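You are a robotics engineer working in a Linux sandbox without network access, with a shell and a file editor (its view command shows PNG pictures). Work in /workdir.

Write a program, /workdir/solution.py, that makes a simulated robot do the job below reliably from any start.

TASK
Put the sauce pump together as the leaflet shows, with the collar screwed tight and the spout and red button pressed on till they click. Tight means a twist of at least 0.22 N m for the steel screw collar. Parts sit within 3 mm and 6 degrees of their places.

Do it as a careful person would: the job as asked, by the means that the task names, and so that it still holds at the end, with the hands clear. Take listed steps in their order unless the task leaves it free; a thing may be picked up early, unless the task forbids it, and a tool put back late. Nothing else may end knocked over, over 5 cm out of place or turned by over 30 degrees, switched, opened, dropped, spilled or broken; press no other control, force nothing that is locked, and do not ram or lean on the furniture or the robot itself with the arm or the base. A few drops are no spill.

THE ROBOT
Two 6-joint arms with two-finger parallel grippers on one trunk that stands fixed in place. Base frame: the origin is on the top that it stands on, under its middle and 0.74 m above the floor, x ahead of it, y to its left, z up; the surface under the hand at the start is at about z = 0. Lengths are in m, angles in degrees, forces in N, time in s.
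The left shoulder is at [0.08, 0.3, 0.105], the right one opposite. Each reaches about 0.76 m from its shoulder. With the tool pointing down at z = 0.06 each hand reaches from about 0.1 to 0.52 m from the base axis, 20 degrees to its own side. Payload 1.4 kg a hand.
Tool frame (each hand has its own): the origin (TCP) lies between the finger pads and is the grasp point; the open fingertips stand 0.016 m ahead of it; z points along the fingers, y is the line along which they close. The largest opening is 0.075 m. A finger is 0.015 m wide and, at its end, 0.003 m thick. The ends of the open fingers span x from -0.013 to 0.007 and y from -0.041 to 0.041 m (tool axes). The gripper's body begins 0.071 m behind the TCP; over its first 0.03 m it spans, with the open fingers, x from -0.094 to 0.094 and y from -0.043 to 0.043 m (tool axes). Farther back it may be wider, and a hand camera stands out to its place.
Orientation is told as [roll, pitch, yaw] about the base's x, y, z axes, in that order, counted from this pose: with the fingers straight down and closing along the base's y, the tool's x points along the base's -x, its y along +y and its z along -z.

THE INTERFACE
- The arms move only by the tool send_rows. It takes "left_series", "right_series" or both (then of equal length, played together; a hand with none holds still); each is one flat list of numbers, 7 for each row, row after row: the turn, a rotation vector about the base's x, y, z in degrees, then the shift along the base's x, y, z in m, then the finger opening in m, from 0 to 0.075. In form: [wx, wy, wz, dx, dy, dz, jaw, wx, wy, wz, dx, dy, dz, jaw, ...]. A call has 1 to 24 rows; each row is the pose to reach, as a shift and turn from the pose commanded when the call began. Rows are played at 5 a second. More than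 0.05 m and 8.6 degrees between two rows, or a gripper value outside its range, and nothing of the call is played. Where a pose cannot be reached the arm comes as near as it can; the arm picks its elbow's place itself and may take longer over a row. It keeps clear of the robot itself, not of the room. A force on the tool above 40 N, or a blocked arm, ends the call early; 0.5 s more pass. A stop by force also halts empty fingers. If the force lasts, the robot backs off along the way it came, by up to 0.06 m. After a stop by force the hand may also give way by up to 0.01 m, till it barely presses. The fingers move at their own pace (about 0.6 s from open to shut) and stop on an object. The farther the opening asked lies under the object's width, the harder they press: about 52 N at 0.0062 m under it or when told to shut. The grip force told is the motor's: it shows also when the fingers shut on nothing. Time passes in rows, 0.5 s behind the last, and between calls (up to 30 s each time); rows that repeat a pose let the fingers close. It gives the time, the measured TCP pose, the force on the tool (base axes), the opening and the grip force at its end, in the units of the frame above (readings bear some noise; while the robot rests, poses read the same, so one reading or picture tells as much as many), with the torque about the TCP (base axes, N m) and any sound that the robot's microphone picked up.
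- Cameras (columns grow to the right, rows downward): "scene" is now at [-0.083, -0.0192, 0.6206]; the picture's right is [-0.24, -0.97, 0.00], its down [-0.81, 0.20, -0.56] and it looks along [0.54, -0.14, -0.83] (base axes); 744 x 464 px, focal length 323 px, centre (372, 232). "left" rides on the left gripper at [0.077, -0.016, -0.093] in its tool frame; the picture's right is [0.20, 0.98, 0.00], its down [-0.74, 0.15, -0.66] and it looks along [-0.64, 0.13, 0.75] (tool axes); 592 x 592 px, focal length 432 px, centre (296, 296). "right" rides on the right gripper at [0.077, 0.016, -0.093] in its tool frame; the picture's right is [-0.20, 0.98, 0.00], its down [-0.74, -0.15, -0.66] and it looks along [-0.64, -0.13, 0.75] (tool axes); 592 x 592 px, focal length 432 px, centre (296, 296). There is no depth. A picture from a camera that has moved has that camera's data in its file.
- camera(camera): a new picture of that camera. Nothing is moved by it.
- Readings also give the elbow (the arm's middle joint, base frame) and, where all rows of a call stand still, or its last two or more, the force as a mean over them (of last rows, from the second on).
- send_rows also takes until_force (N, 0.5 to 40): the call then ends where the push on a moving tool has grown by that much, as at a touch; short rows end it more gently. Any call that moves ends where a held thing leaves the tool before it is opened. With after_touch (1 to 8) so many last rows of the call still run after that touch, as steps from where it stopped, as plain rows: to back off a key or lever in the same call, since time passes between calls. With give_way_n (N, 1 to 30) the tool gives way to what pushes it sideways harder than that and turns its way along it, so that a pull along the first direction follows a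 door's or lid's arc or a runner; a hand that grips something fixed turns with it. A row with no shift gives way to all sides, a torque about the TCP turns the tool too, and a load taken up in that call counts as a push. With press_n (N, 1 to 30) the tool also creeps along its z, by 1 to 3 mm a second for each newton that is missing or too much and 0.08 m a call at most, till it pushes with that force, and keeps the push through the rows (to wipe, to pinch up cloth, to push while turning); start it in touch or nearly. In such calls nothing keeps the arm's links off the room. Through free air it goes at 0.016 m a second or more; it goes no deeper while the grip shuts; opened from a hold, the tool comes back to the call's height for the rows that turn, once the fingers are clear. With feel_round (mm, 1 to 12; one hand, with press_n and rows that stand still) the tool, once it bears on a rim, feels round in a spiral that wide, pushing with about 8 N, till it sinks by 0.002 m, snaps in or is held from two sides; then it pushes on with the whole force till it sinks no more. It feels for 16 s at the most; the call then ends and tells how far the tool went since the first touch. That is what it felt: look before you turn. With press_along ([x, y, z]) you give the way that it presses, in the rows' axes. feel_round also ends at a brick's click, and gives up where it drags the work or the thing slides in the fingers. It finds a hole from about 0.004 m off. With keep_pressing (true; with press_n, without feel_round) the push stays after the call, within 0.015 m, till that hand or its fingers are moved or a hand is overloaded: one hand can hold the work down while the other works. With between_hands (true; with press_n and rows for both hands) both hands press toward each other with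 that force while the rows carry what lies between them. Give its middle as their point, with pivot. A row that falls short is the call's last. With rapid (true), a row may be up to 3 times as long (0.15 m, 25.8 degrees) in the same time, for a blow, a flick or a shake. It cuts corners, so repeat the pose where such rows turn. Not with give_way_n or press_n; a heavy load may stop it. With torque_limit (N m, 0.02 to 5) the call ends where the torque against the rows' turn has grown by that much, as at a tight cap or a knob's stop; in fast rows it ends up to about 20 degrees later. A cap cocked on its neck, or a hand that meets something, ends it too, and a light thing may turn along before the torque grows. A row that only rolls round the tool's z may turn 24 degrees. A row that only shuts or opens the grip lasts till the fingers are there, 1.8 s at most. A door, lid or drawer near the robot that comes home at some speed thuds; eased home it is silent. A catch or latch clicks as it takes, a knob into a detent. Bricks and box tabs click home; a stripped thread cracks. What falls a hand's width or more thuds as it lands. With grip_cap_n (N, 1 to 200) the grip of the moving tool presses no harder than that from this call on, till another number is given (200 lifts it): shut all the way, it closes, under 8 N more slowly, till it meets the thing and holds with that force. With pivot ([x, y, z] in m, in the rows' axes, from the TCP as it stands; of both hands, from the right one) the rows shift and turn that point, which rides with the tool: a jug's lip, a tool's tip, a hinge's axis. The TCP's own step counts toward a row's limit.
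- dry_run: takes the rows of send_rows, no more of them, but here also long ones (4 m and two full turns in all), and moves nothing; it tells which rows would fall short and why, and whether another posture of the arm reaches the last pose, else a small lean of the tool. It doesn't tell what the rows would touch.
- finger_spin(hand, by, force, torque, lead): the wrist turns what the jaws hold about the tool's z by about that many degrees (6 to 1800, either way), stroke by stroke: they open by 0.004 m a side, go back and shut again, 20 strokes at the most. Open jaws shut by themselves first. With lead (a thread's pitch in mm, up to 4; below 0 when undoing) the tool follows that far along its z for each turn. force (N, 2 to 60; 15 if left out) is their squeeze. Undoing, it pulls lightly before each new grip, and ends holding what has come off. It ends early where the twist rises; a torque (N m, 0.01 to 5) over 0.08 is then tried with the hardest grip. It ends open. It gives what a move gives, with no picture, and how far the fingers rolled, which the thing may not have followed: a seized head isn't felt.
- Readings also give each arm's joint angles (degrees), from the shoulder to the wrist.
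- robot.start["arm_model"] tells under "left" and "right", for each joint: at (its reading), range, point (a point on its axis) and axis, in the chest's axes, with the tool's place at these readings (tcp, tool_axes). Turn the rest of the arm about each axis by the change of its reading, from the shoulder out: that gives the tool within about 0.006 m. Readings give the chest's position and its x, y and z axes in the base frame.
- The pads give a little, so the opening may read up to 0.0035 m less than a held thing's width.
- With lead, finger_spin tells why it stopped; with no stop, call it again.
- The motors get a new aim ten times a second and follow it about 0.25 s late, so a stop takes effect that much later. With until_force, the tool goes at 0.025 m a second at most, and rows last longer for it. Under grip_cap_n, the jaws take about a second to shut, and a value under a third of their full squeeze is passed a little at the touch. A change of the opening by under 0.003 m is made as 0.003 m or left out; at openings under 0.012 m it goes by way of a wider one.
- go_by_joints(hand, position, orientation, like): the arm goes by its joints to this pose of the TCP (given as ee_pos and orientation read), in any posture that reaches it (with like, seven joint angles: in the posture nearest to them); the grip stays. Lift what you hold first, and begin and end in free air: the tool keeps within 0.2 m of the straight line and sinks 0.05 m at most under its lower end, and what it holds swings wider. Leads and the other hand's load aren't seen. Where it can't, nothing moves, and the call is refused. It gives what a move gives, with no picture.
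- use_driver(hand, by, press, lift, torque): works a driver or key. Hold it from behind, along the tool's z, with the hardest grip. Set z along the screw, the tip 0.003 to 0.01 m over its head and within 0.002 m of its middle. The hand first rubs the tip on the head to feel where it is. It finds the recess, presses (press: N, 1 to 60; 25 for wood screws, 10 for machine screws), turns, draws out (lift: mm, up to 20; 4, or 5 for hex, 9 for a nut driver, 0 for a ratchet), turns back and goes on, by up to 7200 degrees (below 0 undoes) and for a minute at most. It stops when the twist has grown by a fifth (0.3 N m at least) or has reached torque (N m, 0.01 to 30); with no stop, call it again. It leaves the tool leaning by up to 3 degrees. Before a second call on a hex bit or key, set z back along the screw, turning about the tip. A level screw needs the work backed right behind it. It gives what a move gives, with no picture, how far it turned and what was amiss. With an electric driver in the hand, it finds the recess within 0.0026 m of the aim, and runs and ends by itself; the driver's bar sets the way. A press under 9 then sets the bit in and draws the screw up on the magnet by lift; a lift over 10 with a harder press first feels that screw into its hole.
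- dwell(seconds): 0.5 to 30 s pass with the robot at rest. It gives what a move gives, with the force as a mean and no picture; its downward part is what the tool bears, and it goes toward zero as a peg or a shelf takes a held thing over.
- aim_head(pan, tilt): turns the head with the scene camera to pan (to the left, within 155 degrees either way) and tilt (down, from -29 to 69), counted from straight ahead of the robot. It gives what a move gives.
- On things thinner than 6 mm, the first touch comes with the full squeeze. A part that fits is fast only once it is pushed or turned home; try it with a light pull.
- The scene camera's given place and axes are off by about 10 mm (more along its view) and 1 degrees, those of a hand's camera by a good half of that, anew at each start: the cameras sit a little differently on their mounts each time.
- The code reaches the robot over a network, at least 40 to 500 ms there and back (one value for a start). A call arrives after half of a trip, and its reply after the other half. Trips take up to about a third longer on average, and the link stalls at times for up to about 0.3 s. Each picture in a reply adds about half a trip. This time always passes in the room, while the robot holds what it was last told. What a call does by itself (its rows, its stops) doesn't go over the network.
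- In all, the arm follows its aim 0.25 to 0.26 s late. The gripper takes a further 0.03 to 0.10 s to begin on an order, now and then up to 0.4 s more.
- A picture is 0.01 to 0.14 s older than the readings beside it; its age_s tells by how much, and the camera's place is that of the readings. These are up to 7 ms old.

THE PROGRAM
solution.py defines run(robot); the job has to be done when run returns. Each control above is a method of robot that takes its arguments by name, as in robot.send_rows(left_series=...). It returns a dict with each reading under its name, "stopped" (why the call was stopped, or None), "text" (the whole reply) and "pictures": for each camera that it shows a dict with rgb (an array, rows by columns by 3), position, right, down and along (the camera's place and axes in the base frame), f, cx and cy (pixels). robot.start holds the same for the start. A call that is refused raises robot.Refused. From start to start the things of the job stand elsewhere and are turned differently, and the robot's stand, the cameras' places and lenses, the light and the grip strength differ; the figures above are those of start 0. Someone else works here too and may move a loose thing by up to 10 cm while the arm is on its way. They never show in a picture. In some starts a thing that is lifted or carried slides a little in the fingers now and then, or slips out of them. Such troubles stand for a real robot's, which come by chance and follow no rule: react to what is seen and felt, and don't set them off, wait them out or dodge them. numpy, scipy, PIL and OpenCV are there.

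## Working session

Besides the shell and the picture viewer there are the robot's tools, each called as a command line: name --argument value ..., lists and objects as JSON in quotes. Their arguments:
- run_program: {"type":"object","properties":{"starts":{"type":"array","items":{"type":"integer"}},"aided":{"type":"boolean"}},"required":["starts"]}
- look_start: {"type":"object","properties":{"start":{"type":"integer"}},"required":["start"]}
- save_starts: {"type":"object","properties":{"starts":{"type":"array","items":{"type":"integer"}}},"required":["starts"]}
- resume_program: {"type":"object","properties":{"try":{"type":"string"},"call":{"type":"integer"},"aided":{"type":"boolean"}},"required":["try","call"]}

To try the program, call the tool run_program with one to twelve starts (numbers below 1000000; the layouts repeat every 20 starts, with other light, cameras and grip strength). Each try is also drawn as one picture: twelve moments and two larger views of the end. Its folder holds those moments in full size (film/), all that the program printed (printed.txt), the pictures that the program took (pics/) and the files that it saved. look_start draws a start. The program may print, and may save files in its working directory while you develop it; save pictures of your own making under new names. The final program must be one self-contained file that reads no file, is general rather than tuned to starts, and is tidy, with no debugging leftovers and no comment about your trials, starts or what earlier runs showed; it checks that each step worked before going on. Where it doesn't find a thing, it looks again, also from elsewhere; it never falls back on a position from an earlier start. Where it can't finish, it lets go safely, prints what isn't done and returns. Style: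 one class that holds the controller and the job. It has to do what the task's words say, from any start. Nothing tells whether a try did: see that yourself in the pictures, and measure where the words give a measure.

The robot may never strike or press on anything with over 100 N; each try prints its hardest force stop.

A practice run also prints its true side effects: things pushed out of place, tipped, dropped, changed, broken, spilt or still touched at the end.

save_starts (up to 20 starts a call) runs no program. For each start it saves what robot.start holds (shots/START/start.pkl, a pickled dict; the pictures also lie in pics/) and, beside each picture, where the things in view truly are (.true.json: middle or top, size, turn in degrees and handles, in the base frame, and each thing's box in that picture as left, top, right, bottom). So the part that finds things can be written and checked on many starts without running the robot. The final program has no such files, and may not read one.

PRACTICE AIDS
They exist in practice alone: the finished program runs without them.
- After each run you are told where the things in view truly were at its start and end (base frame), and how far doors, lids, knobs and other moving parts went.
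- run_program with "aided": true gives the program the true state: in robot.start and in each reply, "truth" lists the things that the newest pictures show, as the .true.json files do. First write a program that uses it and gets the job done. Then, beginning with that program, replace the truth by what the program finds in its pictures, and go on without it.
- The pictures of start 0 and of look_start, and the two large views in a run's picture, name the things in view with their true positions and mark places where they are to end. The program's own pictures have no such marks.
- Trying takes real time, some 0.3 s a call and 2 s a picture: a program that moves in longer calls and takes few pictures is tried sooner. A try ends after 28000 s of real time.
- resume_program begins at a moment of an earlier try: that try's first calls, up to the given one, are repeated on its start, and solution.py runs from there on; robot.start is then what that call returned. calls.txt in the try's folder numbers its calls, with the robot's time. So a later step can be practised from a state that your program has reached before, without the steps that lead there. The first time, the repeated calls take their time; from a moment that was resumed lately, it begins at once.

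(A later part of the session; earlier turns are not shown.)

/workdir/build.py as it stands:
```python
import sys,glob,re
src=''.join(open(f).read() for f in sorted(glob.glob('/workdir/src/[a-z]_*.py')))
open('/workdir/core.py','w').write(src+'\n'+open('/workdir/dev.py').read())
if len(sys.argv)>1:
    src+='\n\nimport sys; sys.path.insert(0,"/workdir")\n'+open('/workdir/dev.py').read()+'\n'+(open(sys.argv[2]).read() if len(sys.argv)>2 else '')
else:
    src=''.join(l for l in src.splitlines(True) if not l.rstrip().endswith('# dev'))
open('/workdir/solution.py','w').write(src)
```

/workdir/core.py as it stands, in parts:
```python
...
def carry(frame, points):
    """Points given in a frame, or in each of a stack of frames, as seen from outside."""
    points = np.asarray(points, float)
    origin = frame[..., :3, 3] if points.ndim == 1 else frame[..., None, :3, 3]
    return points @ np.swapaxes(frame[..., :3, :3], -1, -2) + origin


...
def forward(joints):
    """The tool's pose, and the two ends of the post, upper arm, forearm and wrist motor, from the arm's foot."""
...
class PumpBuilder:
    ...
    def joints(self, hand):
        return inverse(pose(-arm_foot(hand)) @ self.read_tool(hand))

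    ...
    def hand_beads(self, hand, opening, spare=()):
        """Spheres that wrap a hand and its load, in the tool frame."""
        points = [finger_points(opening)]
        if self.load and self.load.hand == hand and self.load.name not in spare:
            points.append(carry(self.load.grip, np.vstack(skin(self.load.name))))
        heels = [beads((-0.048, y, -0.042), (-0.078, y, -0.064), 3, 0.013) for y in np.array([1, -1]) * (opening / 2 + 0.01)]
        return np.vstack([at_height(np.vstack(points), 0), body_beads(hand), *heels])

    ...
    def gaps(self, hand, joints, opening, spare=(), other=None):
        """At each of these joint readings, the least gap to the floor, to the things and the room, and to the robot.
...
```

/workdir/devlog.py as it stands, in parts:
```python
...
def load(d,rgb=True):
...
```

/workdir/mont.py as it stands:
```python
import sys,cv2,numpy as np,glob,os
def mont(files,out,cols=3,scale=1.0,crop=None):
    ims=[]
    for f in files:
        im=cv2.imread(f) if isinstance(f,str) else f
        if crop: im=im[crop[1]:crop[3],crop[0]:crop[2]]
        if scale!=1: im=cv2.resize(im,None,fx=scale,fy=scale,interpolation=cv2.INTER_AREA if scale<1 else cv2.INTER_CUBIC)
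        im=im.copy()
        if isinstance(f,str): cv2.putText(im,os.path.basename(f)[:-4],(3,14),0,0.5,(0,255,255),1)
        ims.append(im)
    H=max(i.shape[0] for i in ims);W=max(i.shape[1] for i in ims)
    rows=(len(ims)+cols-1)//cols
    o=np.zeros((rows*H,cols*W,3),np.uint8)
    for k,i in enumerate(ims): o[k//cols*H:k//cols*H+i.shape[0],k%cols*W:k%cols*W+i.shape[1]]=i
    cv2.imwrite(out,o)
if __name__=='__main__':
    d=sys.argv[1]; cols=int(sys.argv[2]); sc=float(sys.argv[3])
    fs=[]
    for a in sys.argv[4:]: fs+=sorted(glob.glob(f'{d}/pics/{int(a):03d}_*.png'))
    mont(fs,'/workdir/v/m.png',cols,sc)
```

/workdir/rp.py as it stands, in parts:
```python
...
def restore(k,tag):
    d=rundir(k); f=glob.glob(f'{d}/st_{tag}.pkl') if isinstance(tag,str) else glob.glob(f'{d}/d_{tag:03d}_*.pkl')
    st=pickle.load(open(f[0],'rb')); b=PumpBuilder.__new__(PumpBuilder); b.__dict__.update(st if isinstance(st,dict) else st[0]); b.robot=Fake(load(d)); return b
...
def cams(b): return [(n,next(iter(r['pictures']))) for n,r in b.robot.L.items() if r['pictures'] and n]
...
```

```bash
cd /workdir && cat src/g_parts.py src/h_job.py
```

```text
    def take(self, name):
        """Pick a part up. Tells the stopover at which to set it down again, or None if it can go to its seat."""
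        for _ in range(5):
            if name not in self.things and not self.seek(name):
                raise RuntimeError(f"the {name} can't be found")
            plan = self.plan(name)
            hand, self.things[name] = plan.hand, plan.start
            self.say('take', name, hand, round(plan.merit, 2), 'lean', round(180 - slant(plan.hold)), plan.stopover is not None and plan.stopover[:2, 3] * 100)  # dev
            self.park(OTHER[hand])
            self.opening[hand] = gape(name)
            self.travel(hand, plan.start @ plan.hold @ BACK_OFF)
            if self.confirm(name, hand):
                break
        else:
            raise RuntimeError(f"the {name} doesn't show clearly")
        goal = self.things[name] @ plan.hold
        self.glide(hand, goal @ pose(-0.008 * Z), 0.015)
        there = self.settle(hand, goal, within=0.0012) < 0.004
        width = self.grip(hand, 0, 15 if name == "ball" else 200) if there else 1
        self.tell(hand, 'shut')  # dev
        if abs(width + 0.0015 - span(name, plan.hold)) > 0.004:
            self.grip(hand, gape(name))
            self.withdraw(hand)
            raise RuntimeError(f"the {hand} hand missed the {name}")
        grip = inv(self.tool(hand)) @ self.things.pop(name)
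        grip[1, 3] -= carry(grip, plan.hold[:3, 3])[1]
        if name == "ball":
            grip = pose(carry(grip, middle(name)), BALL_HOLD[:3, :3].T) @ pose(-middle(name))
        self.load = SimpleNamespace(hand=hand, name=name, width=width, grip=grip)
        self.glide(hand, LIFT @ self.tool(hand), 0.012)
        return plan.stopover

    def let_go(self, frame):
        """Open the hand, which leaves its part in this pose, and take it away."""
        hand, name, self.load = self.load.hand, self.load.name, None
        self.things[name] = frame
        self.grip(hand, gape(name))
        self.withdraw(hand)

    def set_down(self, frame):
        """Carry the held part to a pose on the board and leave it there."""
        hand, goal = self.load.hand, frame @ inv(self.load.grip)
        self.travel(hand, LIFT @ goal)
        self.glide(hand, pose(0.006 * Z) @ goal, 0.01)
        self.glide(hand, pose(-0.002 * Z) @ goal, 0.003)
        self.tell(hand, 'down')  # dev
        self.relax(hand, max(-self.reading[hand + "_contact_force"][2], 0))
        self.tell(hand, 'relaxed')  # dev
        self.let_go(frame)

    def watch(self, hand, spot, other):
        """Have the idle hand look at a spot from the side, clear of the other arm at these joint readings."""
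        azimuth, lean, far = np.array(list(product(np.arange(-120, 130, 10), (30, 40, 50), (0.24, 0.27, 0.3, 0.34)))).T
        turns = tool_turn(azimuth, lean)
        tools = pose(spot, turns) @ pose(-carry(self.mount[hand], far[:, None] * unit((0, -0.25, 1))))
        across = np.abs(np.sin(np.radians(azimuth - bearing(self.arm(OTHER[hand], other[0])[0][:3, 2]))))
        ease = np.minimum.reduce([self.ease(hand, tools @ pose(0.015 * Z), OPEN, other=joints) for joints in other])
        merit = ease * (0.3 + across) * (0.6 - far) * (1 - np.abs(lean - 40) / 200)
        self.opening[hand] = OPEN
        for best in np.argsort(-merit)[:min(20, np.count_nonzero(merit))]:
            if self.route(hand, tools[best]) is not None:
                self.say('watch', hand, np.round(ease[best], 2), azimuth[best], lean[best], far[best], across[best].round(2))  # dev
                return self.travel(hand, tools[best])

    def bring(self):
        """Carry the held part over the pump, with the idle hand looking on."""
        hand, name, held = self.load.hand, self.load.name, inv(self.load.grip)
        for _ in range(3):
            seats = self.seats(name)
            ease = self.seat_ease(hand, name, seats, held)
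            if not ease.any():
                raise RuntimeError(f"the {hand} hand can't bring the {name} to its seat")
            heights = np.array([entry(name) + HOVER, release_height(name, held)])
            tools = seats[:, None] @ pose(heights[:, None] * Z) @ held
            tools = tools[(ease * (1 - np.nan_to_num(np.abs(self.solve(hand, tools[:, 0])[:, 4:]).sum(-1)) / 500)).argmax()]
            self.park(OTHER[hand])
            self.travel(hand, tools[0])
            self.watch(OTHER[hand], carry(self.things["jar"], (entry(name) + 0.01) * Z), self.solve(hand, tools))
            jar = self.things["jar"]
            self.review([self.look("scene")])
            if same_place("jar", jar, self.things["jar"], 2):
                break

    def held(self):
        """The pose of the held part on the jar."""
        return inv(self.things["jar"]) @ self.tool(self.load.hand) @ self.load.grip

    def aim(self, height, shift=np.zeros(3), tip=np.zeros(3)):
        """The tool pose that holds the part over its base, with its foot at this height on the jar."""
        name, jar = self.load.name, self.things["jar"]
        mouth = carry(inv(jar) @ self.things[PARTS[name].base], 2 * middle(PARTS[name].base))
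        yaw = bearing(self.held()[:3, 0])
        yaw -= wrapped(yaw, PERIOD[name]) if name in PERIOD else 0
        upright = pose((*mouth[:2], height), spin(Z, yaw))
        return jar @ nudged(upright, np.r_[shift, tip], HOLLOW.get(name, 0) * Z) @ inv(self.load.grip)

    def sight(self, first):
        """Fit the held part, the pump and both hands' poses to a picture from each hand."""
        name, views = self.load.name, [self.look(self.load.hand), self.look(OTHER[self.load.hand])]
        before = self.load.grip, self.things['jar'], self.tool(self.load.hand)  # dev
        if first:
            for view in views:
                self.register(view)
            starts = {}, *(self.search(views, [name], {name: self.freedom(name)}, 3) for _ in range(2))
            self.fit(views, [name], (10, 7, 5, 3), {}, starts)
        share = self.fit_pump(views, [name])
        self.say('sight', 'grip', (self.load.grip - before[0])[:3, 3] * 1000, vector_of(self.load.grip @ inv(before[0])), 'jar', (self.things['jar'] - before[1])[:2, 3] * 1000, 'tool', (self.tool(self.load.hand) - before[2])[:3, 3] * 1000, np.array([[100 * self.shows([v], n)[0] for v in views] for n in ([name], [PARTS[name].base], self.built)]).ravel().astype(int), 'at', self.held()[:3, 3] * 1000)  # dev
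        self.snap(views, 'sight_' + name)  # dev
        if share < 0.4 or first and name != "ball" and self.shows(views, [name])[0] < 0.3:
            raise RuntimeError(f"the {name} doesn't show over the pump")

    def steer(self, *aim):
        """Bring the held part to an aim over its base, by looking and correcting."""
        hand = self.load.hand
        for count in range(4):
            self.sight(count == 0)
            goal = self.aim(*aim)
            miss = ((goal - self.tool(hand)) @ self.load.grip)[:3, 3]
            if norm(miss[:2]) < 0.0008 and abs(miss[2]) < 0.002:
                break
            self.settle(hand, goal, self.load.grip[:3, 3])

    def lower(self, aims, step, force=0):
        """Take the held part through these aims, in touch. Tells the height that its foot gets to."""
        hand = self.load.hand
        self.press(hand, self.line(hand, [self.tool(hand), *(self.aim(*aim) for aim in aims)], step), self.load.grip[:3, 3], force)
        self.tell(hand, 'lower ' + str(self.held()[:3, 3] * 1000) + str(self.held()[:2, 2] * 57.3))  # dev
        return self.held()[2, 3]

    def insert(self):
        """Start the held part into or onto its base: tipped so that one edge leads, then pushed across and set upright."""
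        hand, name = self.load.hand, self.load.name
        top, touch = entry(name), entry(name) - HOLLOW.get(name, 0)
        angle, rise = (4, 0.007) if name == "lid" else (7, 0.004)
        for turn in (0, 110, 220, 330):
            side = spin(Z, turn) @ unit((inv(self.things["jar"]) @ self.tool(hand))[:3, 2] * (-1, -1, 0))
            side = np.sign(side) * (1, 1, 0) if name == "lid" else side
            shift, tip = 0.0025 * side * (-1 if PARTS[name].base in ("piston", "spout") else 1), angle * unit(np.cross(Z, side))
            self.steer(top + rise, -shift, tip)
            dip = (touch - 0.003, -shift, tip), (touch - 0.005, shift, tip), (touch - 0.007, shift), (touch - 0.01,)
            if self.lower([(touch + rise, -shift, tip), *dip], 0.002) < touch - (0.0035 if name == "button" else 0.0055):
                return
            self.glide(hand, self.aim(top + 0.01), 0.01)
        raise RuntimeError(f"the {name} won't go into its place")

    def push_home(self):
        """Press the held part down ever harder till it clicks."""
        hand, name, clicks = self.load.hand, self.load.name, self.clicks
        joints, point = self.solve(hand, self.aim(PARTS[name].seat)[None]), self.load.grip[:3, 3]
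        for force in (6, 12, 16, 20, 25, 30, 35):
            self.press(hand, joints.repeat(3, 0), point, force)
            self.tell(hand, f'push {force} {self.held()[:3, 3] * 1000}')  # dev
            if self.clicks > clicks:
                break
        self.relax(hand)
        if self.clicks == clicks:
            raise RuntimeError(f"the {name} doesn't click")

    def inspect(self, name):
        """Look from both hands at a part that has just been let go, and count it as loose if it isn't in its place."""
        views = [self.look(hand) for hand in SIDE]
        self.fit_pump(views, [], {name: SEAT_SPREAD})
        self.read_label(views)
        (share, count), frame = self.shows(views, [name]), inv(self.things["jar"]) @ self.things[name]
        self.say('inspect', name, round(share, 2), count, frame[:3, 3] * 1000, slant(frame).round(1), 'label', round(self.label_vote, 2))  # dev
        self.snap(views, 'inspect_' + name)  # dev
        missing = count > 30 and share < 0.3
        astray = share > 0.5 and (abs(frame[2, 3] - PARTS[name].seat) > 0.0028 or slant(frame) > (2.5 if name == "lid" else 6))
        if missing or astray:
            self.built.remove(name)
            if missing:
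                del self.things[name]
            raise RuntimeError(f"the {name} isn't in its place")

    def sink(self, depth):
        """Lower the held part till its foot is at this height; where it catches, try again a little to each side."""
        for side in (0 * X, X, -X, Y, -Y):
            height = self.lower([(self.held()[2, 3], 0.002 * side), (depth, 0.002 * side)], 0.004)
            if height < depth + 0.005:
                return
            self.lower([(height + 0.006,)], 0.005)
        raise RuntimeError(f"the {self.load.name} is stuck above its place")

    def seat(self):
        """Put the held part, which hangs over the pump, into its place and let it go."""
        hand, name = self.load.hand, self.load.name
        height = PARTS[name].seat + THREAD * (name == "collar")
        depth = max(height - 0.0015, release_height(name, inv(self.load.grip)) * (name in ("ball", *SLENDER)))
        if name == "ball":
            self.steer(depth + 0.005)
        else:
            self.insert()
        if name == "collar":
            self.steer(entry("ball") + 0.005)
        if name in ("spout", "button"):
            self.push_home()
        else:
            self.sink(depth)
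        held = inv(self.load.grip)
        self.built.append(name)
        self.let_go(self.aim(height) @ self.load.grip)
        if name in ("lid", "barrel", "piston"):
            self.inspect(name)
        if name == "spout":
            self.align(hand, held)

    def align(self, hand, held):
        """See that the seated spout points to the label's side; where it doesn't, take it like this again and turn it."""
        for _ in range(4):
            views, spreads = [self.look(side) for side in SIDE], {"spout": np.r_[np.zeros(5), 4]}
            self.fit(views, ["spout"], (5, 3), spreads, [{}, self.search(views, ["spout"], spreads, 2, 100)])
            self.fit_pump(views, [], {"spout": SEAT_SPREAD / 2})
            spout, point = self.things["spout"], inv(held)[:3, 3]
            miss = bearing((inv(self.things["jar"]) @ spout)[:3, 0])
            self.say('align', round(miss, 1), round(self.shows(views, ['spout'])[0], 2), (inv(self.things['jar']) @ spout)[:3, 3] * 1000)  # dev
            self.snap(views, 'align')  # dev
            if abs(miss) < 3:
                return
            self.glide(hand, spout @ held @ pose(-0.008 * Z), 0.015)
            self.settle(hand, spout @ held)
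            self.grip(hand, 0)
            self.things["spout"] = spout @ turned(Z, -miss)
            self.press(hand, self.line(hand, [spout @ held, self.things["spout"] @ held], 0.005, 2), point)
            self.grip(hand, gape("spout"))
            self.withdraw(hand)
        print("The spout doesn't point straight to the label's side.")

    def stroke(self):
        """The hand that can turn the collar farthest at a time, and its holds along that clockwise stroke."""
        (grid, liking), options = holds("collar"), []
        grid, liking = grid[:, ::3], liking[:, ::3]
        for hand in SIDE:
            tools = pose(self.things["collar"][:3, 3]) @ grid
            ease = np.minimum(*(self.ease(hand, step, OPEN, ("collar",)) for step in (tools, tools @ BACK_OFF)))
            for count in range(4, 13):
                merit = np.min([np.roll(ease, step, 0) for step in range(count)], 0) * liking ** 3 * count
                first, kind = np.unravel_index(merit.argmax(), merit.shape)
                options.append((merit.max(), hand, grid[first - np.arange(count), kind]))
        merit, hand, stroke = max(options, key=lambda option: option[0])
        self.say('stroke', hand, round(merit, 1), len(stroke), round(180 - slant(stroke[0])))  # dev
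        if merit <= 0:
            raise RuntimeError("no hand can turn the collar")
        return hand, stroke

    def twist(self, hand, tools):
        """Turn the gripped collar along these tool poses, row by row once it resists. Tells whether it has come tight.

        Bearing down keeps the jar from turning along, up to a twist that is still safe for the thread.
        """
        point, joints = carry(inv(tools[0]), self.things["collar"][:3, 3]), self.line(hand, tools, 0.005, 4)
        self.press(hand, joints[:1].repeat(2, 0), point, 9)
        self.tell(hand, 'idle')  # dev
        if self.reading[hand + "_wrist_torque"][2] < TIGHT / 2:
            self.press(hand, joints, point, 9, torque_limit=TIGHT / 2)
            self.tell(hand, 'twist')  # dev
        twists = [0, 0]
        for row in joints[norm(joints - self.joints(hand), axis=1).argmin() + 1:]:
            self.press(hand, row[None].repeat(2, 0), point, 12)
            twists.append(self.reading[hand + "_wrist_torque"][2])
            if min(twists[-2:]) > TIGHT:
                break
        if twists[2:]: self.say('steps', np.round(np.array(twists[2:]) * 100))  # dev
        self.relax(hand)
        return min(twists[-2:]) > TIGHT

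    def screw(self):
        """Screw the collar down stroke by stroke till it is tight."""
        hand, stroke = self.stroke()
        self.park(OTHER[hand])
        self.opening[hand], tight = OPEN, False
        self.travel(hand, pose(self.things["collar"][:3, 3]) @ stroke[0] @ BACK_OFF)
        self.register(self.look(hand))
        for _ in range(30):
            view = self.look(hand)
            self.find_pump([view], 0.002, 4)
            self.fit_pump([view], [], dict.fromkeys(self.built, np.zeros(6)) | {"collar": np.r_[0.001 * Z, 0, 0, 0]})
            above = (inv(self.things["jar"]) @ self.things["collar"])[2, 3] - PARTS["collar"].seat
            self.say('screw', round(self.shows([view], self.built)[0], 2), round(self.shows([view], ['collar'])[0], 2), round(above * 1000, 1), self.things['jar'][:2, 3] * 1000, round(bearing(self.things['jar'][:3, 0]), 1))  # dev
            self.snap([view], 'screw')  # dev
            if self.shows([view], ["collar"])[0] < 0.35:
                break
            tools = pose(self.things["collar"][:3, 3]) @ stroke
            self.settle(hand, tools[0], within=0.0012)
            self.grip(hand, 0)
            try:
                tight = self.twist(hand, tools)
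            finally:
                self.grip(hand, OPEN)
            self.things["collar"] = pose(-min(above, PITCH * len(stroke) / 36) * Z) @ self.things["collar"]
            if tight:
                break
            self.play(hand, self.solve(hand, tools[::-1]))
        self.withdraw(hand)
        self.park(hand)
        self.find_pump([self.look("scene")], 0.005, 15)
        if not tight or above > THREAD / 2:
            raise RuntimeError("the collar isn't screwed home")

    def stand_jar(self):
        """See that the jar stands level and well on the board, where both hands can work on it."""
        for count in range(4):
            jar = self.things.get("jar")
            if jar is not None and slant(jar) < 2 and board_edge(self.things["board"], jar[:3, 3])[0] > 0.032 \
                    and (count or self.failures or norm(jar[:2, 3] - WORK_PLACE) < 0.16):
                self.built.append("jar")
                return
            self.set_down(self.take("jar"))
            self.park(*SIDE)
            self.find("jar", [self.look("scene")])
        raise RuntimeError("the jar doesn't stand well")

    def add(self, name):
        """Do what is left of one step of the leaflet."""
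        if not self.things:
            self.survey()
        if name == "jar":
            self.stand_jar()
        for _ in range(4):
            if name not in self.built:
                stopover = None if self.load else self.take(name)
                if stopover is None:
                    self.bring()
                    self.seat()
                else:
                    self.set_down(stopover)
        if name not in self.built:
            raise RuntimeError(f"no hold suits the {name}")
        if name == "collar":
            self.screw()

    def put_aside(self):
        """Set the held part down wherever there is room."""
        hand, name, held = self.load.hand, self.load.name, inv(self.load.grip)
        frames = np.array(list(self.stopovers(name, self.tool(hand)[:2, 3])))
        ease = np.minimum(*(self.ease(hand, frames @ held @ step, gape(name), (name,)) for step in (np.eye(4), BACK_OFF)))
        if ease.any():
            self.set_down(frames[ease.argmax()])

    def recover(self):
        """Get clear after a trouble, and see what has changed."""
        if self.load and self.built and norm(self.held()[:2, 3]) < 0.02:
            self.glide(self.load.hand, self.aim(entry(self.load.name) + HOVER), 0.01)
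        self.park(*SIDE)
        self.review([self.look("scene")])
        if self.load and (self.failures > 1 or self.load.name == "jar"):
            self.put_aside()

    def persist(self, name):
        """Try one step of the leaflet till it is done. Tells whether it is."""
        for self.failures in range(8):
            try:
                if self.failures:
                    self.recover()
                self.add(name)
                self.mark(name)  # dev
                return True
            except (RuntimeError, self.robot.Refused) as trouble:
                print(f"Trouble with the {name}: {trouble}")
                self.say('TROUBLE', name, trouble)  # dev
                self.mark(f'trouble_{self.robot.n}')  # dev
        return False

    def build(self):
        """Do the whole job, and leave the hands empty and clear."""
        self.raise_arms()
        left = list(PARTS)
        while left and self.persist(left[0]):
            left.pop(0)
        try:
            self.recover() if self.load else self.park(*SIDE)
        except (RuntimeError, self.robot.Refused) as trouble:
            print(f"Trouble with getting clear: {trouble}")
        print("Not done: " + ", ".join(left) if left else "The pump is put together.")


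def run(robot):
    PumpBuilder(robot).build()
```

```bash
cd /workdir && cat dev.py exp/lib.py dv.sh && sed -n 1,80p rp.py && cat t_ball.py && diff exp/cur.py exp/lib.py
```

```text
from devlog import Logged
import pickle, os, time, resource
_T0=time.time()
np.set_printoptions(suppress=True,precision=1,linewidth=200,legacy='1.25')
def _say(self,*a):
    if isinstance(self.robot,Logged):
        with open('dev.txt','a') as f: print(f"[{self.robot.n} {self.reading['t']:.0f}s]",*a,*([f"wall {time.time()-_T0:.0f} cpu {time.process_time():.0f} mem {resource.getrusage(0).ru_maxrss//1024}"] if a[0] in('MARK','END') else []),file=f)
    elif os.environ.get('SAY'): print(*a)
def _state(self): return {k:v for k,v in self.__dict__.items() if k not in('robot','reading','views','note')}
def _mark(self,tag):
    if isinstance(self.robot,Logged):
        pickle.dump(_state(self),open(f'st_{tag}.pkl','wb')); self.say('MARK',tag)
def _draw(b,view,names=None,sc=2,steps=None,cover=False):
    im=view.rgb[:,:,::-1].astype(np.uint8).copy()
    if cover: im[view.cover<5]=im[view.cover<5]//2+np.uint8([60,0,0])
    im=cv2.resize(im,None,fx=sc,fy=sc,interpolation=cv2.INTER_CUBIC); seen=b.seen(view,steps)
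    for n in names or seen:
        for u in traced(view,seen,n)[1]: cv2.circle(im,tuple(np.round(((u+.5)*sc-.5)*16).astype(int)),int(16*.45*max(1,sc/2)),(255,0,255),-1,cv2.LINE_AA,4)
    return im
def _snap(self,views,tag,names=None):
    if isinstance(self.robot,Logged):
        cv2.imwrite(f'd_{self.robot.n:03d}_{tag}.jpg',np.hstack([cv2.resize(_draw(self,v,names,sc=1),(592,592)) if v.camera=='scene' else _draw(self,v,names,sc=1) for v in views]))
        pickle.dump((_state(self),[{k:w for k,w in v.__dict__.items() if k not in('rgb','layers','cover')} for v in views]),open(f'd_{self.robot.n:03d}_{tag}.pkl','wb'))
def _resume(robot,path,n):
    b=PumpBuilder.__new__(PumpBuilder); st=pickle.load(open(path,'rb')); b.__dict__.update(st if isinstance(st,dict) else st[0]); b.robot=Logged(robot); b.__dict__.setdefault('heading',dict.fromkeys(SIDE,np.zeros(6))); b.reading=robot.start; b.robot.n=n; return b
def _tell(self,hand,tag=''):
    r=self.reading; rest=' '.join(dict.fromkeys(l for l in r['text'].split('\n') if not l.startswith(('left_','right_','t:','chest','head','left joints','right joints'))))
    self.say(tag,'tcp',self.tool(hand)[:3,3]*1000,'F',np.array(r.get(hand+'_mean force',r[hand+'_contact_force'])),'T',np.array(r[hand+'_wrist_torque'])*100,'w %.1f g %.0f'%(r[hand+'_width']*1000,r[hand+'_grasp_force']),'|',rest[:300])
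PumpBuilder.say=_say; PumpBuilder.mark=_mark; PumpBuilder.snap=_snap; PumpBuilder.tell=_tell
import fcntl, ctypes, gc
_survey=PumpBuilder.survey
def _trim(): gc.collect(); ctypes.CDLL('libc.so.6').malloc_trim(0)
def _locked(self):
    if not isinstance(self.robot,Logged): return _survey(self)
    f=open(f'/tmp/survey{os.getpid()%997%3}.lock','w'); fcntl.flock(f,fcntl.LOCK_EX)
    try: _survey(self)
    finally: _trim(); f.close()
PumpBuilder.survey=_locked
_mark0=PumpBuilder.mark
PumpBuilder.mark=lambda self,tag:(_trim(),_mark0(self,tag))
def truth(b,*names):
    for t in b.robot.truth or []:
        if t['name'].split()[-1] in names: b.say('TRUE',t['name'].split()[-1],t['centre'],'yaw',t['yaw'],'tilt',t['tilt'],t['foot_top_z'])
def pics(b,tag): b.snap([b.look('left'),b.look('right')],tag)
def upgrade(b):
    for k,v in dict(label_vote=1,screwed=0,tight=False,clicks=0,failures=0).items(): b.__dict__.setdefault(k,v)
    return b
def ending(b):
    b.snap([b.look('scene')],'end'); truth(b,*PARTS); b.say('END')
def whole(robot):
    b=PumpBuilder(Logged(robot))
    b.build(); ending(b)
def onward(robot,d,tag,n,recover=False):
    b=upgrade(_resume(robot,f'/workdir/runs/{d}/st_{tag}.pkl',n))
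    if recover: b.recover()
    for name in list(PARTS)[len(b.built):]:
        if not b.persist(name): break
    b.park(*SIDE); ending(b)
d=$(ls -d /workdir/runs/*_start${1}| tail -1); grep -v '   settle' $d/dev.txt | sed -n "/${2:-MARK survey}/,\$p" | cut -c1-${3:-230} | sed 's/  */ /g'; echo $d
from core import *; import core; from devlog import load, rgb; import pickle, glob
from mont import mont
draw=core._draw
class Fake:
    def __init__(s,L): s.L={n:r for n,nm,kw,r in L}; s.start=L[0][3]; s.n=0
    def camera(s,camera): return {'pictures':{camera:rgb(s.L[s.n]['pictures'][camera])}}
def rundir(k): return sorted(glob.glob(f'/workdir/runs/*_start{k}'))[-1] if isinstance(k,int) else '/workdir/runs/'+k
def restore(k,tag):
    d=rundir(k); f=glob.glob(f'{d}/st_{tag}.pkl') if isinstance(tag,str) else glob.glob(f'{d}/d_{tag:03d}_*.pkl')
    st=pickle.load(open(f[0],'rb')); b=PumpBuilder.__new__(PumpBuilder); b.__dict__.update(st if isinstance(st,dict) else st[0]); b.robot=Fake(load(d)); return b
def view(b,n):
    L=b.robot.L; b.reading=next(L[k] for k in range(n,-1,-1) if 'left_ee_pos' in L.get(k,{})); b.robot.n=n
    return b.look(next(iter(L[n]['pictures'])))
def cams(b): return [(n,next(iter(r['pictures']))) for n,r in b.robot.L.items() if r['pictures'] and n]
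def true(b,n): 
    L=b.robot.L; return {t['name'].split()[-1]:t for k in range(n+1) for t in L.get(k,{}).get('truth') or []}
from rp import *
import re,os
for d in sorted(glob.glob('runs/0*')):
    if not os.path.exists(d+'/dev.txt'): continue
    T=open(d+'/dev.txt').read().split('\n')
    for i,l in enumerate(T):
        if 'take ball' in l:
            rest=[x for x in T[i+1:i+12] if ' shut ' in x][:1]; s=[x for x in T[i+1:i+12] if ' sight ' in x][:1]
            if not rest or 'take' in ' '.join(T[i+1:T.index(rest[0])]): continue
            n=int(rest[0][1:].split()[0])
            L={n:r for n,nm,kw,r in load(d)}
            tr=lambda k:{t['name'].split()[-1]:np.array(t['centre'])*1000 for t in L[k].get('truth') or []}
            try: dd=[(tr(n)[k]-tr(n-1)[k],tr(n-1)[k]-tr(n-4)[k]) for k in('ball','rest')]
            except Exception as e: dd=None
            print(d[5:],l.split('take ball')[1][:24],re.sub(' +',' ',rest[0].split('shut')[1][:90]),dd and [dd[0][0],dd[1][0],dd[1][1]],s and s[0].split('grip')[1][:18], (np.array(L[n][l.split()[4]+'_ee_pos'])-L[n-1][l.split()[4]+'_ee_pos'])*1000)
19,47d18
< def run(robot):
<     b=PumpBuilder(Logged(robot)); b.raise_arms(); b.survey()
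<     def where():
<         b.look('scene'); t=[t for t in b.robot.truth if t['name'].endswith('ball')]
<         return np.array(t[0]['centre']) if t else None
<     rng=np.random.default_rng(int(b.things['jar'][0,3]*1e6))
<     for k in range(3):
<         try:
<             b.take('ball'); truth(b,'ball','rest'); hand=b.load.hand; b.snap([b.look(hand)],'held'); truth(b,'ball','rest')
<             if k==0:
<                 f=b.tool(hand)@b.load.grip; b.load=None; b.grip(hand,0.03); b.glide(hand,pose(0.04*Z)@b.tool(hand))
<             else:
<                 b.park(hand)
<                 for _ in range(200):
<                     p=np.array([rng.uniform(.12,.45),rng.uniform(-.55,.3),0]); p[2]=floor_under(b.things['board'],p)
<                     if abs(board_edge(b.things['board'],p)[0])<0.02 or (k==1)!=(p[2]>0): continue
<                     g=pose(p,spin(Z,bearing(p-arm_foot(hand))))@BALL_HOLD
<                     if b.ease(hand,np.array([pose(0.003*Z)@g,LIFT@g]),0.046).min()>0.8: break
<                 b.set_down(pose(0.003*Z)@g@b.load.grip); p=b.things.pop('ball')
<             b.say('SEEK',k)
<             for views in b.lookouts():
<                 b.find('ball',views,least=999); truth(b,'ball')
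<             b.mark(f'seek{k}')
<             c=[t for n in range(b.robot.n) for t in [None]] and [t['centre'] for t in b.robot.truth if t['name'].endswith('ball')]
<             c=c[0] if c else p[:3,3]+0.008*Z
<             b.things['ball']=pose(np.array(c)-0.008*Z); b.refuted={}
<         except RuntimeError as e:
<             b.say('TROUBLE',e); b.recover()
<     b.say('END')
```

```bash
cd /workdir && grep -n -i "reach\|TROUBLE\|take ball" runs/035_start51/dev.txt | cut -c1-520 | head -20; grep -n "shut" runs/035_start*/dev.txt | cut -c1-220
```

```text
14:[26 32s] take ball left 0.88 lean 0 False
55:[82 135s] take ball left 0.63 lean 15 False
58:[86 142s] STOPPED tcp [115.8 197.5  48.9] F [ 0.  -0.5  1.1] T [ 1.  1. -3.] w 45.9 g 0 | left hand out of reach, approached as far as the arm can: row 3 (row 3: the arm would meet the robot's body; short by 0.01 m and 0.0 degrees)
59:[87 143s] STOPPED tcp [115.7 197.5  48.9] F [-0.1  0.8  0.6] T [ 0. -2. -1.] w 45.9 g 0 | left hand out of reach, approached as far as the arm can: row 1 (row 1: the arm would meet the robot's body; short by 0.006 m and 0.0 degrees)
60:[88 144s] STOPPED tcp [115.7 197.5  48.9] F [-0.5  0.7  0.8] T [-3. -1. -3.] w 45.9 g 0 | left hand out of reach, approached as far as the arm can: row 1 (row 1: the arm would meet the robot's body; short by 0.007 m and 0.0 degrees)
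61:[89 144s] STOPPED tcp [115.7 197.6  48.9] F [0.8 0.  0.1] T [ 3.  0. -1.] w 45.9 g 0 | left hand out of reach, approached as far as the arm can: row 1 (row 1: the arm would meet the robot's body; short by 0.007 m and 0.0 degrees)
62:[90 145s] STOPPED tcp [115.7 197.6  48.9] F [ 0.4 -0.7 -0.2] T [ 1.  4. -3.] w 45.9 g 0 | left hand out of reach, approached as far as the arm can: row 1 (row 1: the arm would meet the robot's body; short by 0.006 m and 0.0 degrees)
63:[91 146s] STOPPED tcp [115.7 197.6  48.8] F [0.2 0.4 0.9] T [ 2. -3. -1.] w 45.9 g 0 | left hand out of reach, approached as far as the arm can: row 1 (row 1: the arm would meet the robot's body; short by 0.006 m and 0.0 degrees)
64:[92 147s] STOPPED tcp [115.7 197.6  48.8] F [-0.5 -0.1  0.1] T [ 2. -1.  0.] w 45.9 g 0 | left hand out of reach, approached as far as the arm can: row 1 (row 1: the arm would meet the robot's body; short by 0.007 m and 0.0 degrees)
65:[93 148s] STOPPED tcp [115.7 197.6  48.8] F [ 0.7  0.5 -0.1] T [1. 3. 2.] w 45.9 g 0 | left hand out of reach, approached as far as the arm can: row 1 (row 1: the arm would meet the robot's body; short by 0.006 m and 0.0 degrees)
66:[93 148s] shut tcp [115.7 197.6  48.8] F [ 0.7  0.5 -0.1] T [1. 3. 2.] w 45.9 g 0 | left hand out of reach, approached as far as the arm can: row 1 (row 1: the arm would meet the robot's body; short by 0.006 m and 0.0 degrees)
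67:[95 149s] STOPPED tcp [115.3 197.5  48.9] F [ 0.4 -1.   0. ] T [ 2.  0. -1.] w 45.9 g 0 | left hand out of reach, approached as far as the arm can: row 1 (row 1: the arm would meet the robot's body; short by 0.01 m and 0.0 degrees)
68:[95 149s] TROUBLE the left hand missed the ball
69:[97 153s] take ball left 0.63 lean 15 False
72:[101 160s] STOPPED tcp [114.9 198.4  51.8] F [1.3 0.  1.6] T [ 3. -3.  0.] w 45.9 g 0 | left hand out of reach, approached as far as the arm can: row 3 (row 3: the arm would meet the robot's body; short by 0.014 m and 0.0 degrees)
73:[102 161s] STOPPED tcp [114.9 198.6  51.9] F [ 0.8 -0.4 -0.9] T [ 3. -2. -2.] w 45.9 g 0 | left hand out of reach, approached as far as the arm can: row 1 (row 1: the arm would meet the robot's body; short by 0.007 m and 0.0 degrees)
74:[103 162s] STOPPED tcp [114.9 198.6  51.9] F [ 0.2 -0.5  0.7] T [ 7.  3. -1.] w 45.9 g 0 | left hand out of reach, approached as far as the arm can: row 1 (row 1: the arm would meet the robot's body; short by 0.007 m and 0.0 degrees)
75:[104 162s] STOPPED tcp [114.9 198.6  51.9] F [ 0.7 -0.4  0.5] T [ 4. -3.  2.] w 45.9 g 0 | left hand out of reach, approached as far as the arm can: row 1 (row 1: the arm would meet the robot's body; short by 0.007 m and 0.0 degrees)
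76:[105 163s] STOPPED tcp [114.9 198.6  51.9] F [ 0.4 -0.3 -0.2] T [ 1.  0. -2.] w 45.9 g 0 | left hand out of reach, approached as far as the arm can: row 1 (row 1: the arm would meet the robot's body; short by 0.007 m and 0.0 degrees)
77:[106 164s] STOPPED tcp [114.9 198.6  51.9] F [-0.7  0.3  0.6] T [ 1.  0. -1.] w 45.9 g 0 | left hand out of reach, approached as far as the arm can: row 1 (row 1: the arm would meet the robot's body; short by 0.006 m and 0.0 degrees)
runs/035_start16/dev.txt:15:[32 78s] shut tcp [266.1  94.6  39.6] F [-0.2  0.7  0.4] T [-2. -2. -1.] w 36.1 g 13 | 
runs/035_start16/dev.txt:19:[42 102s] shut tcp [267.1  94.1  41.4] F [-0.   0.2  0.7] T [-2.  0.  1.] w 14.9 g 9 | 
runs/035_start16/dev.txt:62:[106 227s] shut tcp [336.  171.5  30.5] F [0.1 0.1 0.2] T [1. 1. 0.] w 14.7 g 12 | 
runs/035_start28/dev.txt:15:[32 69s] shut tcp [215.2  90.3  40.6] F [ 0.3 -0.5  0.7] T [0. 0. 0.] w 14.8 g 13 | 
runs/035_start28/dev.txt:54:[88 156s] shut tcp [214.3  91.2  41.1] F [ 0.1 -0.1  0. ] T [0. 1. 1.] w 14.8 g 10 | 
runs/035_start28/dev.txt:95:[149 258s] shut tcp [378.6 -57.4  30.5] F [-0.5  0.   0.4] T [ 4. -1. -2.] w 14.6 g 15 | 
runs/035_start41/dev.txt:15:[33 70s] shut tcp [210.7  29.8  39.8] F [-0.1  0.3  0.3] T [-2.  3.  3.] w 36.3 g 12 | 
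runs/035_start41/dev.txt:19:[43 91s] shut tcp [212.   29.5  40. ] F [0.1 1.2 0.4] T [0. 2. 2.] w 36.1 g 13 | 
runs/035_start41/dev.txt:23:[54 114s] shut tcp [212.8  30.2  44. ] F [-0.   0.2 -0.1] T [-3.  1. -3.] w 14.7 g 14 | 
runs/035_start51/dev.txt:18:[32 66s] shut tcp [262.4  67.5  40.3] F [ 0.4 -0.5  0.4] T [-3.  4.  1.] w 14.9 g 9 | 
runs/035_start51/dev.txt:66:[93 148s] shut tcp [115.7 197.6  48.8] F [ 0.7  0.5 -0.1] T [1. 3. 2.] w 45.9 g 0 | left hand out of reach, approached as far as the arm can: row 1 (row 1: the arm would meet the robot's body;
runs/035_start51/dev.txt:80:[108 166s] shut tcp [114.8 198.6  51.9] F [ 0.7  0.2 -0.3] T [5. 2. 4.] w 45.9 g 0 | left hand out of reach, approached as far as the arm can: row 1 (row 1: the arm would meet the robot's body
runs/035_start62/dev.txt:15:[34 74s] shut tcp [269.7 262.5  42. ] F [-0.  -0.4 -0.4] T [-3. -1. -2.] w 14.6 g 15 | 
runs/035_start62/dev.txt:53:[91 179s] shut tcp [263.7 253.1  41.3] F [-0.1  0.1  0.6] T [ 0.  2. -2.] w 14.9 g 12 | 
runs/035_start62/dev.txt:94:[152 296s] shut tcp [300.3 -94.   30. ] F [-0.  -0.   0.3] T [-3.  2.  0.] w 14.9 g 11 | 
```

```bash
cd /workdir && cat > t1.py <<'E'
from rp import *
for d,ns in (('035_start16',(32,42,106)),('035_start41',(33,43,54)),('035_start28',(32,88)),('035_start62',(34,91)),('035_start51',(32,))):
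    L={n:(nm,kw,r) for n,nm,kw,r in load('runs/'+d)}
    for n in ns:
        nm,kw,r=L[n]; h='left' if 'left_series' in kw else 'right'; p=L[n-1][2]
        tr=lambda r:{t['name'].split()[-1]:np.array(t['centre'])*1000 for t in r.get('truth') or []}
        a,b=tr(p),tr(r)
        print(d,n,'dt %.1f'%(r['t']-p['t']),'w',p[h+'_width'],r[h+'_width'],r[h+'_grasp_force'],r[h+'_orientation'],[ (k,a[k],b[k]-a[k]) for k in('ball','rest') if k in a and k in b], [k for k in r if 'tool' in k or 'tcp' in k])
E
OMP_NUM_THREADS=1 python3 t1.py
```

```text
035_start16 32 dt 2.0 w 0.046 0.0361 13.3 [2.2, -13.9, -81.1] [('ball', array([265.,  90.,  30.]), array([ 0., -1.,  0.])), ('rest', array([265.,  90.,  18.]), array([ 0., -1.,  0.]))] ["left joints allow a turn about the tool's z of"]
035_start16 42 dt 3.4 w 0.0462 0.0149 9.3 [1.9, -14.8, -80.4] [('ball', array([265.,  89.,  30.]), array([1., 1., 1.])), ('rest', array([265.,  89.,  18.]), array([-1.,  0.,  0.]))] ["left joints allow a turn about the tool's z of"]
035_start16 106 dt 3.3 w 0.046 0.0147 11.7 [1.9, -13.9, -50.6] [('ball', array([336., 167.,  20.]), array([0., 0., 0.])), ('rest', array([264.,  89.,  18.]), array([0., 0., 0.]))] ["left joints allow a turn about the tool's z of"]
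035_start41 33 dt 1.8 w 0.046 0.0363 12.1 [2.9, -12.3, 24.3] [('ball', array([212.,  32.,  30.]), array([ 2., -1.,  0.])), ('rest', array([212.,  32.,  18.]), array([ 2., -1.,  0.]))] ["right joints allow a turn about the tool's z of"]
035_start41 43 dt 1.7 w 0.0463 0.0361 12.6 [3.2, -12.3, 24.0] [('ball', array([214.,  31.,  30.]), array([ 0., -1.,  0.])), ('rest', array([214.,  31.,  18.]), array([ 0., -1.,  0.]))] ["right joints allow a turn about the tool's z of"]
035_start41 54 dt 3.3 w 0.0461 0.0147 14.4 [3.2, -12.4, 24.0] [('ball', array([214.,  30.,  30.]), array([0., 0., 0.])), ('rest', array([214.,  30.,  18.]), array([ 0.,  0., -1.]))] ["right joints allow a turn about the tool's z of"]
035_start28 32 dt 3.3 w 0.0459 0.0148 13.1 [1.8, -9.3, -5.9] [('ball', array([215.,  90.,  30.]), array([0., 0., 0.])), ('rest', array([215.,  90.,  18.]), array([ 0.,  1., -1.]))] ["left joints allow a turn about the tool's z of"]
035_start28 88 dt 3.0 w 0.0459 0.0148 9.7 [1.9, -9.4, -5.9] [('ball', array([215.,  91.,  30.]), array([0., 0., 0.])), ('rest', array([215.,  91.,  18.]), array([ 0.,  0., -1.]))] ["left joints allow a turn about the tool's z of"]
035_start62 34 dt 3.4 w 0.0459 0.0146 15.1 [-2.3, 19.1, 107.0] [('ball', array([267., 256.,  30.]), array([2., 1., 0.])), ('rest', array([267., 256.,  18.]), array([ 2.,  0., -1.]))] ["left joints allow a turn about the tool's z of"]
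035_start62 91 dt 3.3 w 0.0456 0.0149 11.5 [-1.9, 14.4, 107.4] [('ball', array([262., 250.,  31.]), array([1., 0., 0.])), ('rest', array([269., 256.,  18.]), array([ 1.,  0., -1.]))] ["left joints allow a turn about the tool's z of"]
035_start51 32 dt 3.2 w 0.046 0.0149 9.1 [0.3, 3.0, 53.2] [('ball', array([261.,  70.,  30.]), array([ 1., -1.,  0.])), ('rest', array([261.,  70.,  18.]), array([ 1., -1., -1.]))] ["left joints allow a turn about the tool's z of"]
```

```bash
cd /workdir && python3 build.py && cat > t1.py <<'E'
from rp import *
b=restore('035_start51','seek0'); L=b.robot.L
print(cams(b)[-14:])
for n in (86,101):
    b.reading=L[n]; h='left'; j=b.joints(h); print(j, L[n]['left_joint angles'])
    rigid=b.hand_beads(h,0.046); tool,ends=forward(j); c=carry(tool,rigid[:,:3]); r=np.hypot(c[:,0],c[:,1])-rigid[:,3]
    for k in np.argsort(r)[:5]: print(rigid[k]*1000,c[k]*1000,r[k]*1000)
    print(b.gaps(h,j[None],0.046,('ball',)).T*1000)
    low=np.argsort(np.hypot(np.maximum(np.abs(c[:,0])-0.04,0),np.hypot(np.maximum(np.abs(c[:,1])-0.1,0),c[:,2]-0.02)))[:3]; print(c[low]*1000)
E
OMP_NUM_THREADS=1 python3 t1.py; ls runs/035_start51 | head -40
```

```text
[(71, 'right'), (72, 'scene'), (74, 'right'), (75, 'scene'), (77, 'right'), (78, 'scene'), (80, 'right'), (81, 'scene'), (84, 'left'), (85, 'scene'), (97, 'scene'), (99, 'left'), (100, 'scene'), (112, 'scene')]
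[-43.1 -10.6  46.6  68.5  -7.9 -25.7] [43.3, -10.6, 0.0, 136.7, 68.4, 82.1, 25.8]
[  84.  -17. -101.   17.] [  -4.4 -104.4  171.2] 87.49854500995347
[ 6.3 26.1 16.   0. ] [ 46.8 -76.1  36.4] 89.37756513475509
[ 6.8 26.5 12.   0. ] [ 47.6 -75.9  40.4] 89.60464163612049
[ 7.2 26.9  8.   0. ] [ 48.4 -75.7  44.4] 89.83888981003717
[ 7.1 27.9  2.5  0. ] [ 50.4 -75.1  49.6] 90.41583069539175
[[30.6 98.  15. ]]
[[ 46.  -78.8  36.5]
 [ 46.8 -76.1  36.4]
 [ 55.7 -81.7  33.5]]
[-43.  -10.9  46.3  69.2  -7.9 -25.5] [43.0, -10.9, 0.0, 136.3, 69.2, 82.1, 25.5]
[  84.  -17. -101.   17.] [  -4.7 -103.4  173.8] 86.4785330182248
[ 6.3 26.1 16.   0. ] [ 46.3 -75.1  39. ] 88.26714487295946
[ 6.8 26.5 12.   0. ] [ 47.2 -74.9  42.9] 88.50200440797968
[ 7.2 26.9  8.   0. ] [ 48.  -74.7  46.9] 88.74419356936289
[ 7.1 27.9  2.5  0. ] [ 49.9 -74.1  52.1] 89.33519571381169
[[33.1 98.9 13.8]]
[[ 45.6 -77.8  39. ]
 [ 46.3 -75.1  39. ]
 [ 55.2 -80.7  36. ]]
calls.txt
d_026_survey.jpg
d_026_survey.pkl
d_029_take_ball.jpg
d_029_take_ball.pkl
d_034_held.jpg
d_034_held.pkl
d_085_take_ball.jpg
d_085_take_ball.pkl
d_100_take_ball.jpg
d_100_take_ball.pkl
dev.txt
film
film.png
log.pkl
pics
printed.txt
solution.py
st_seek0.pkl
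st_survey.pkl
```

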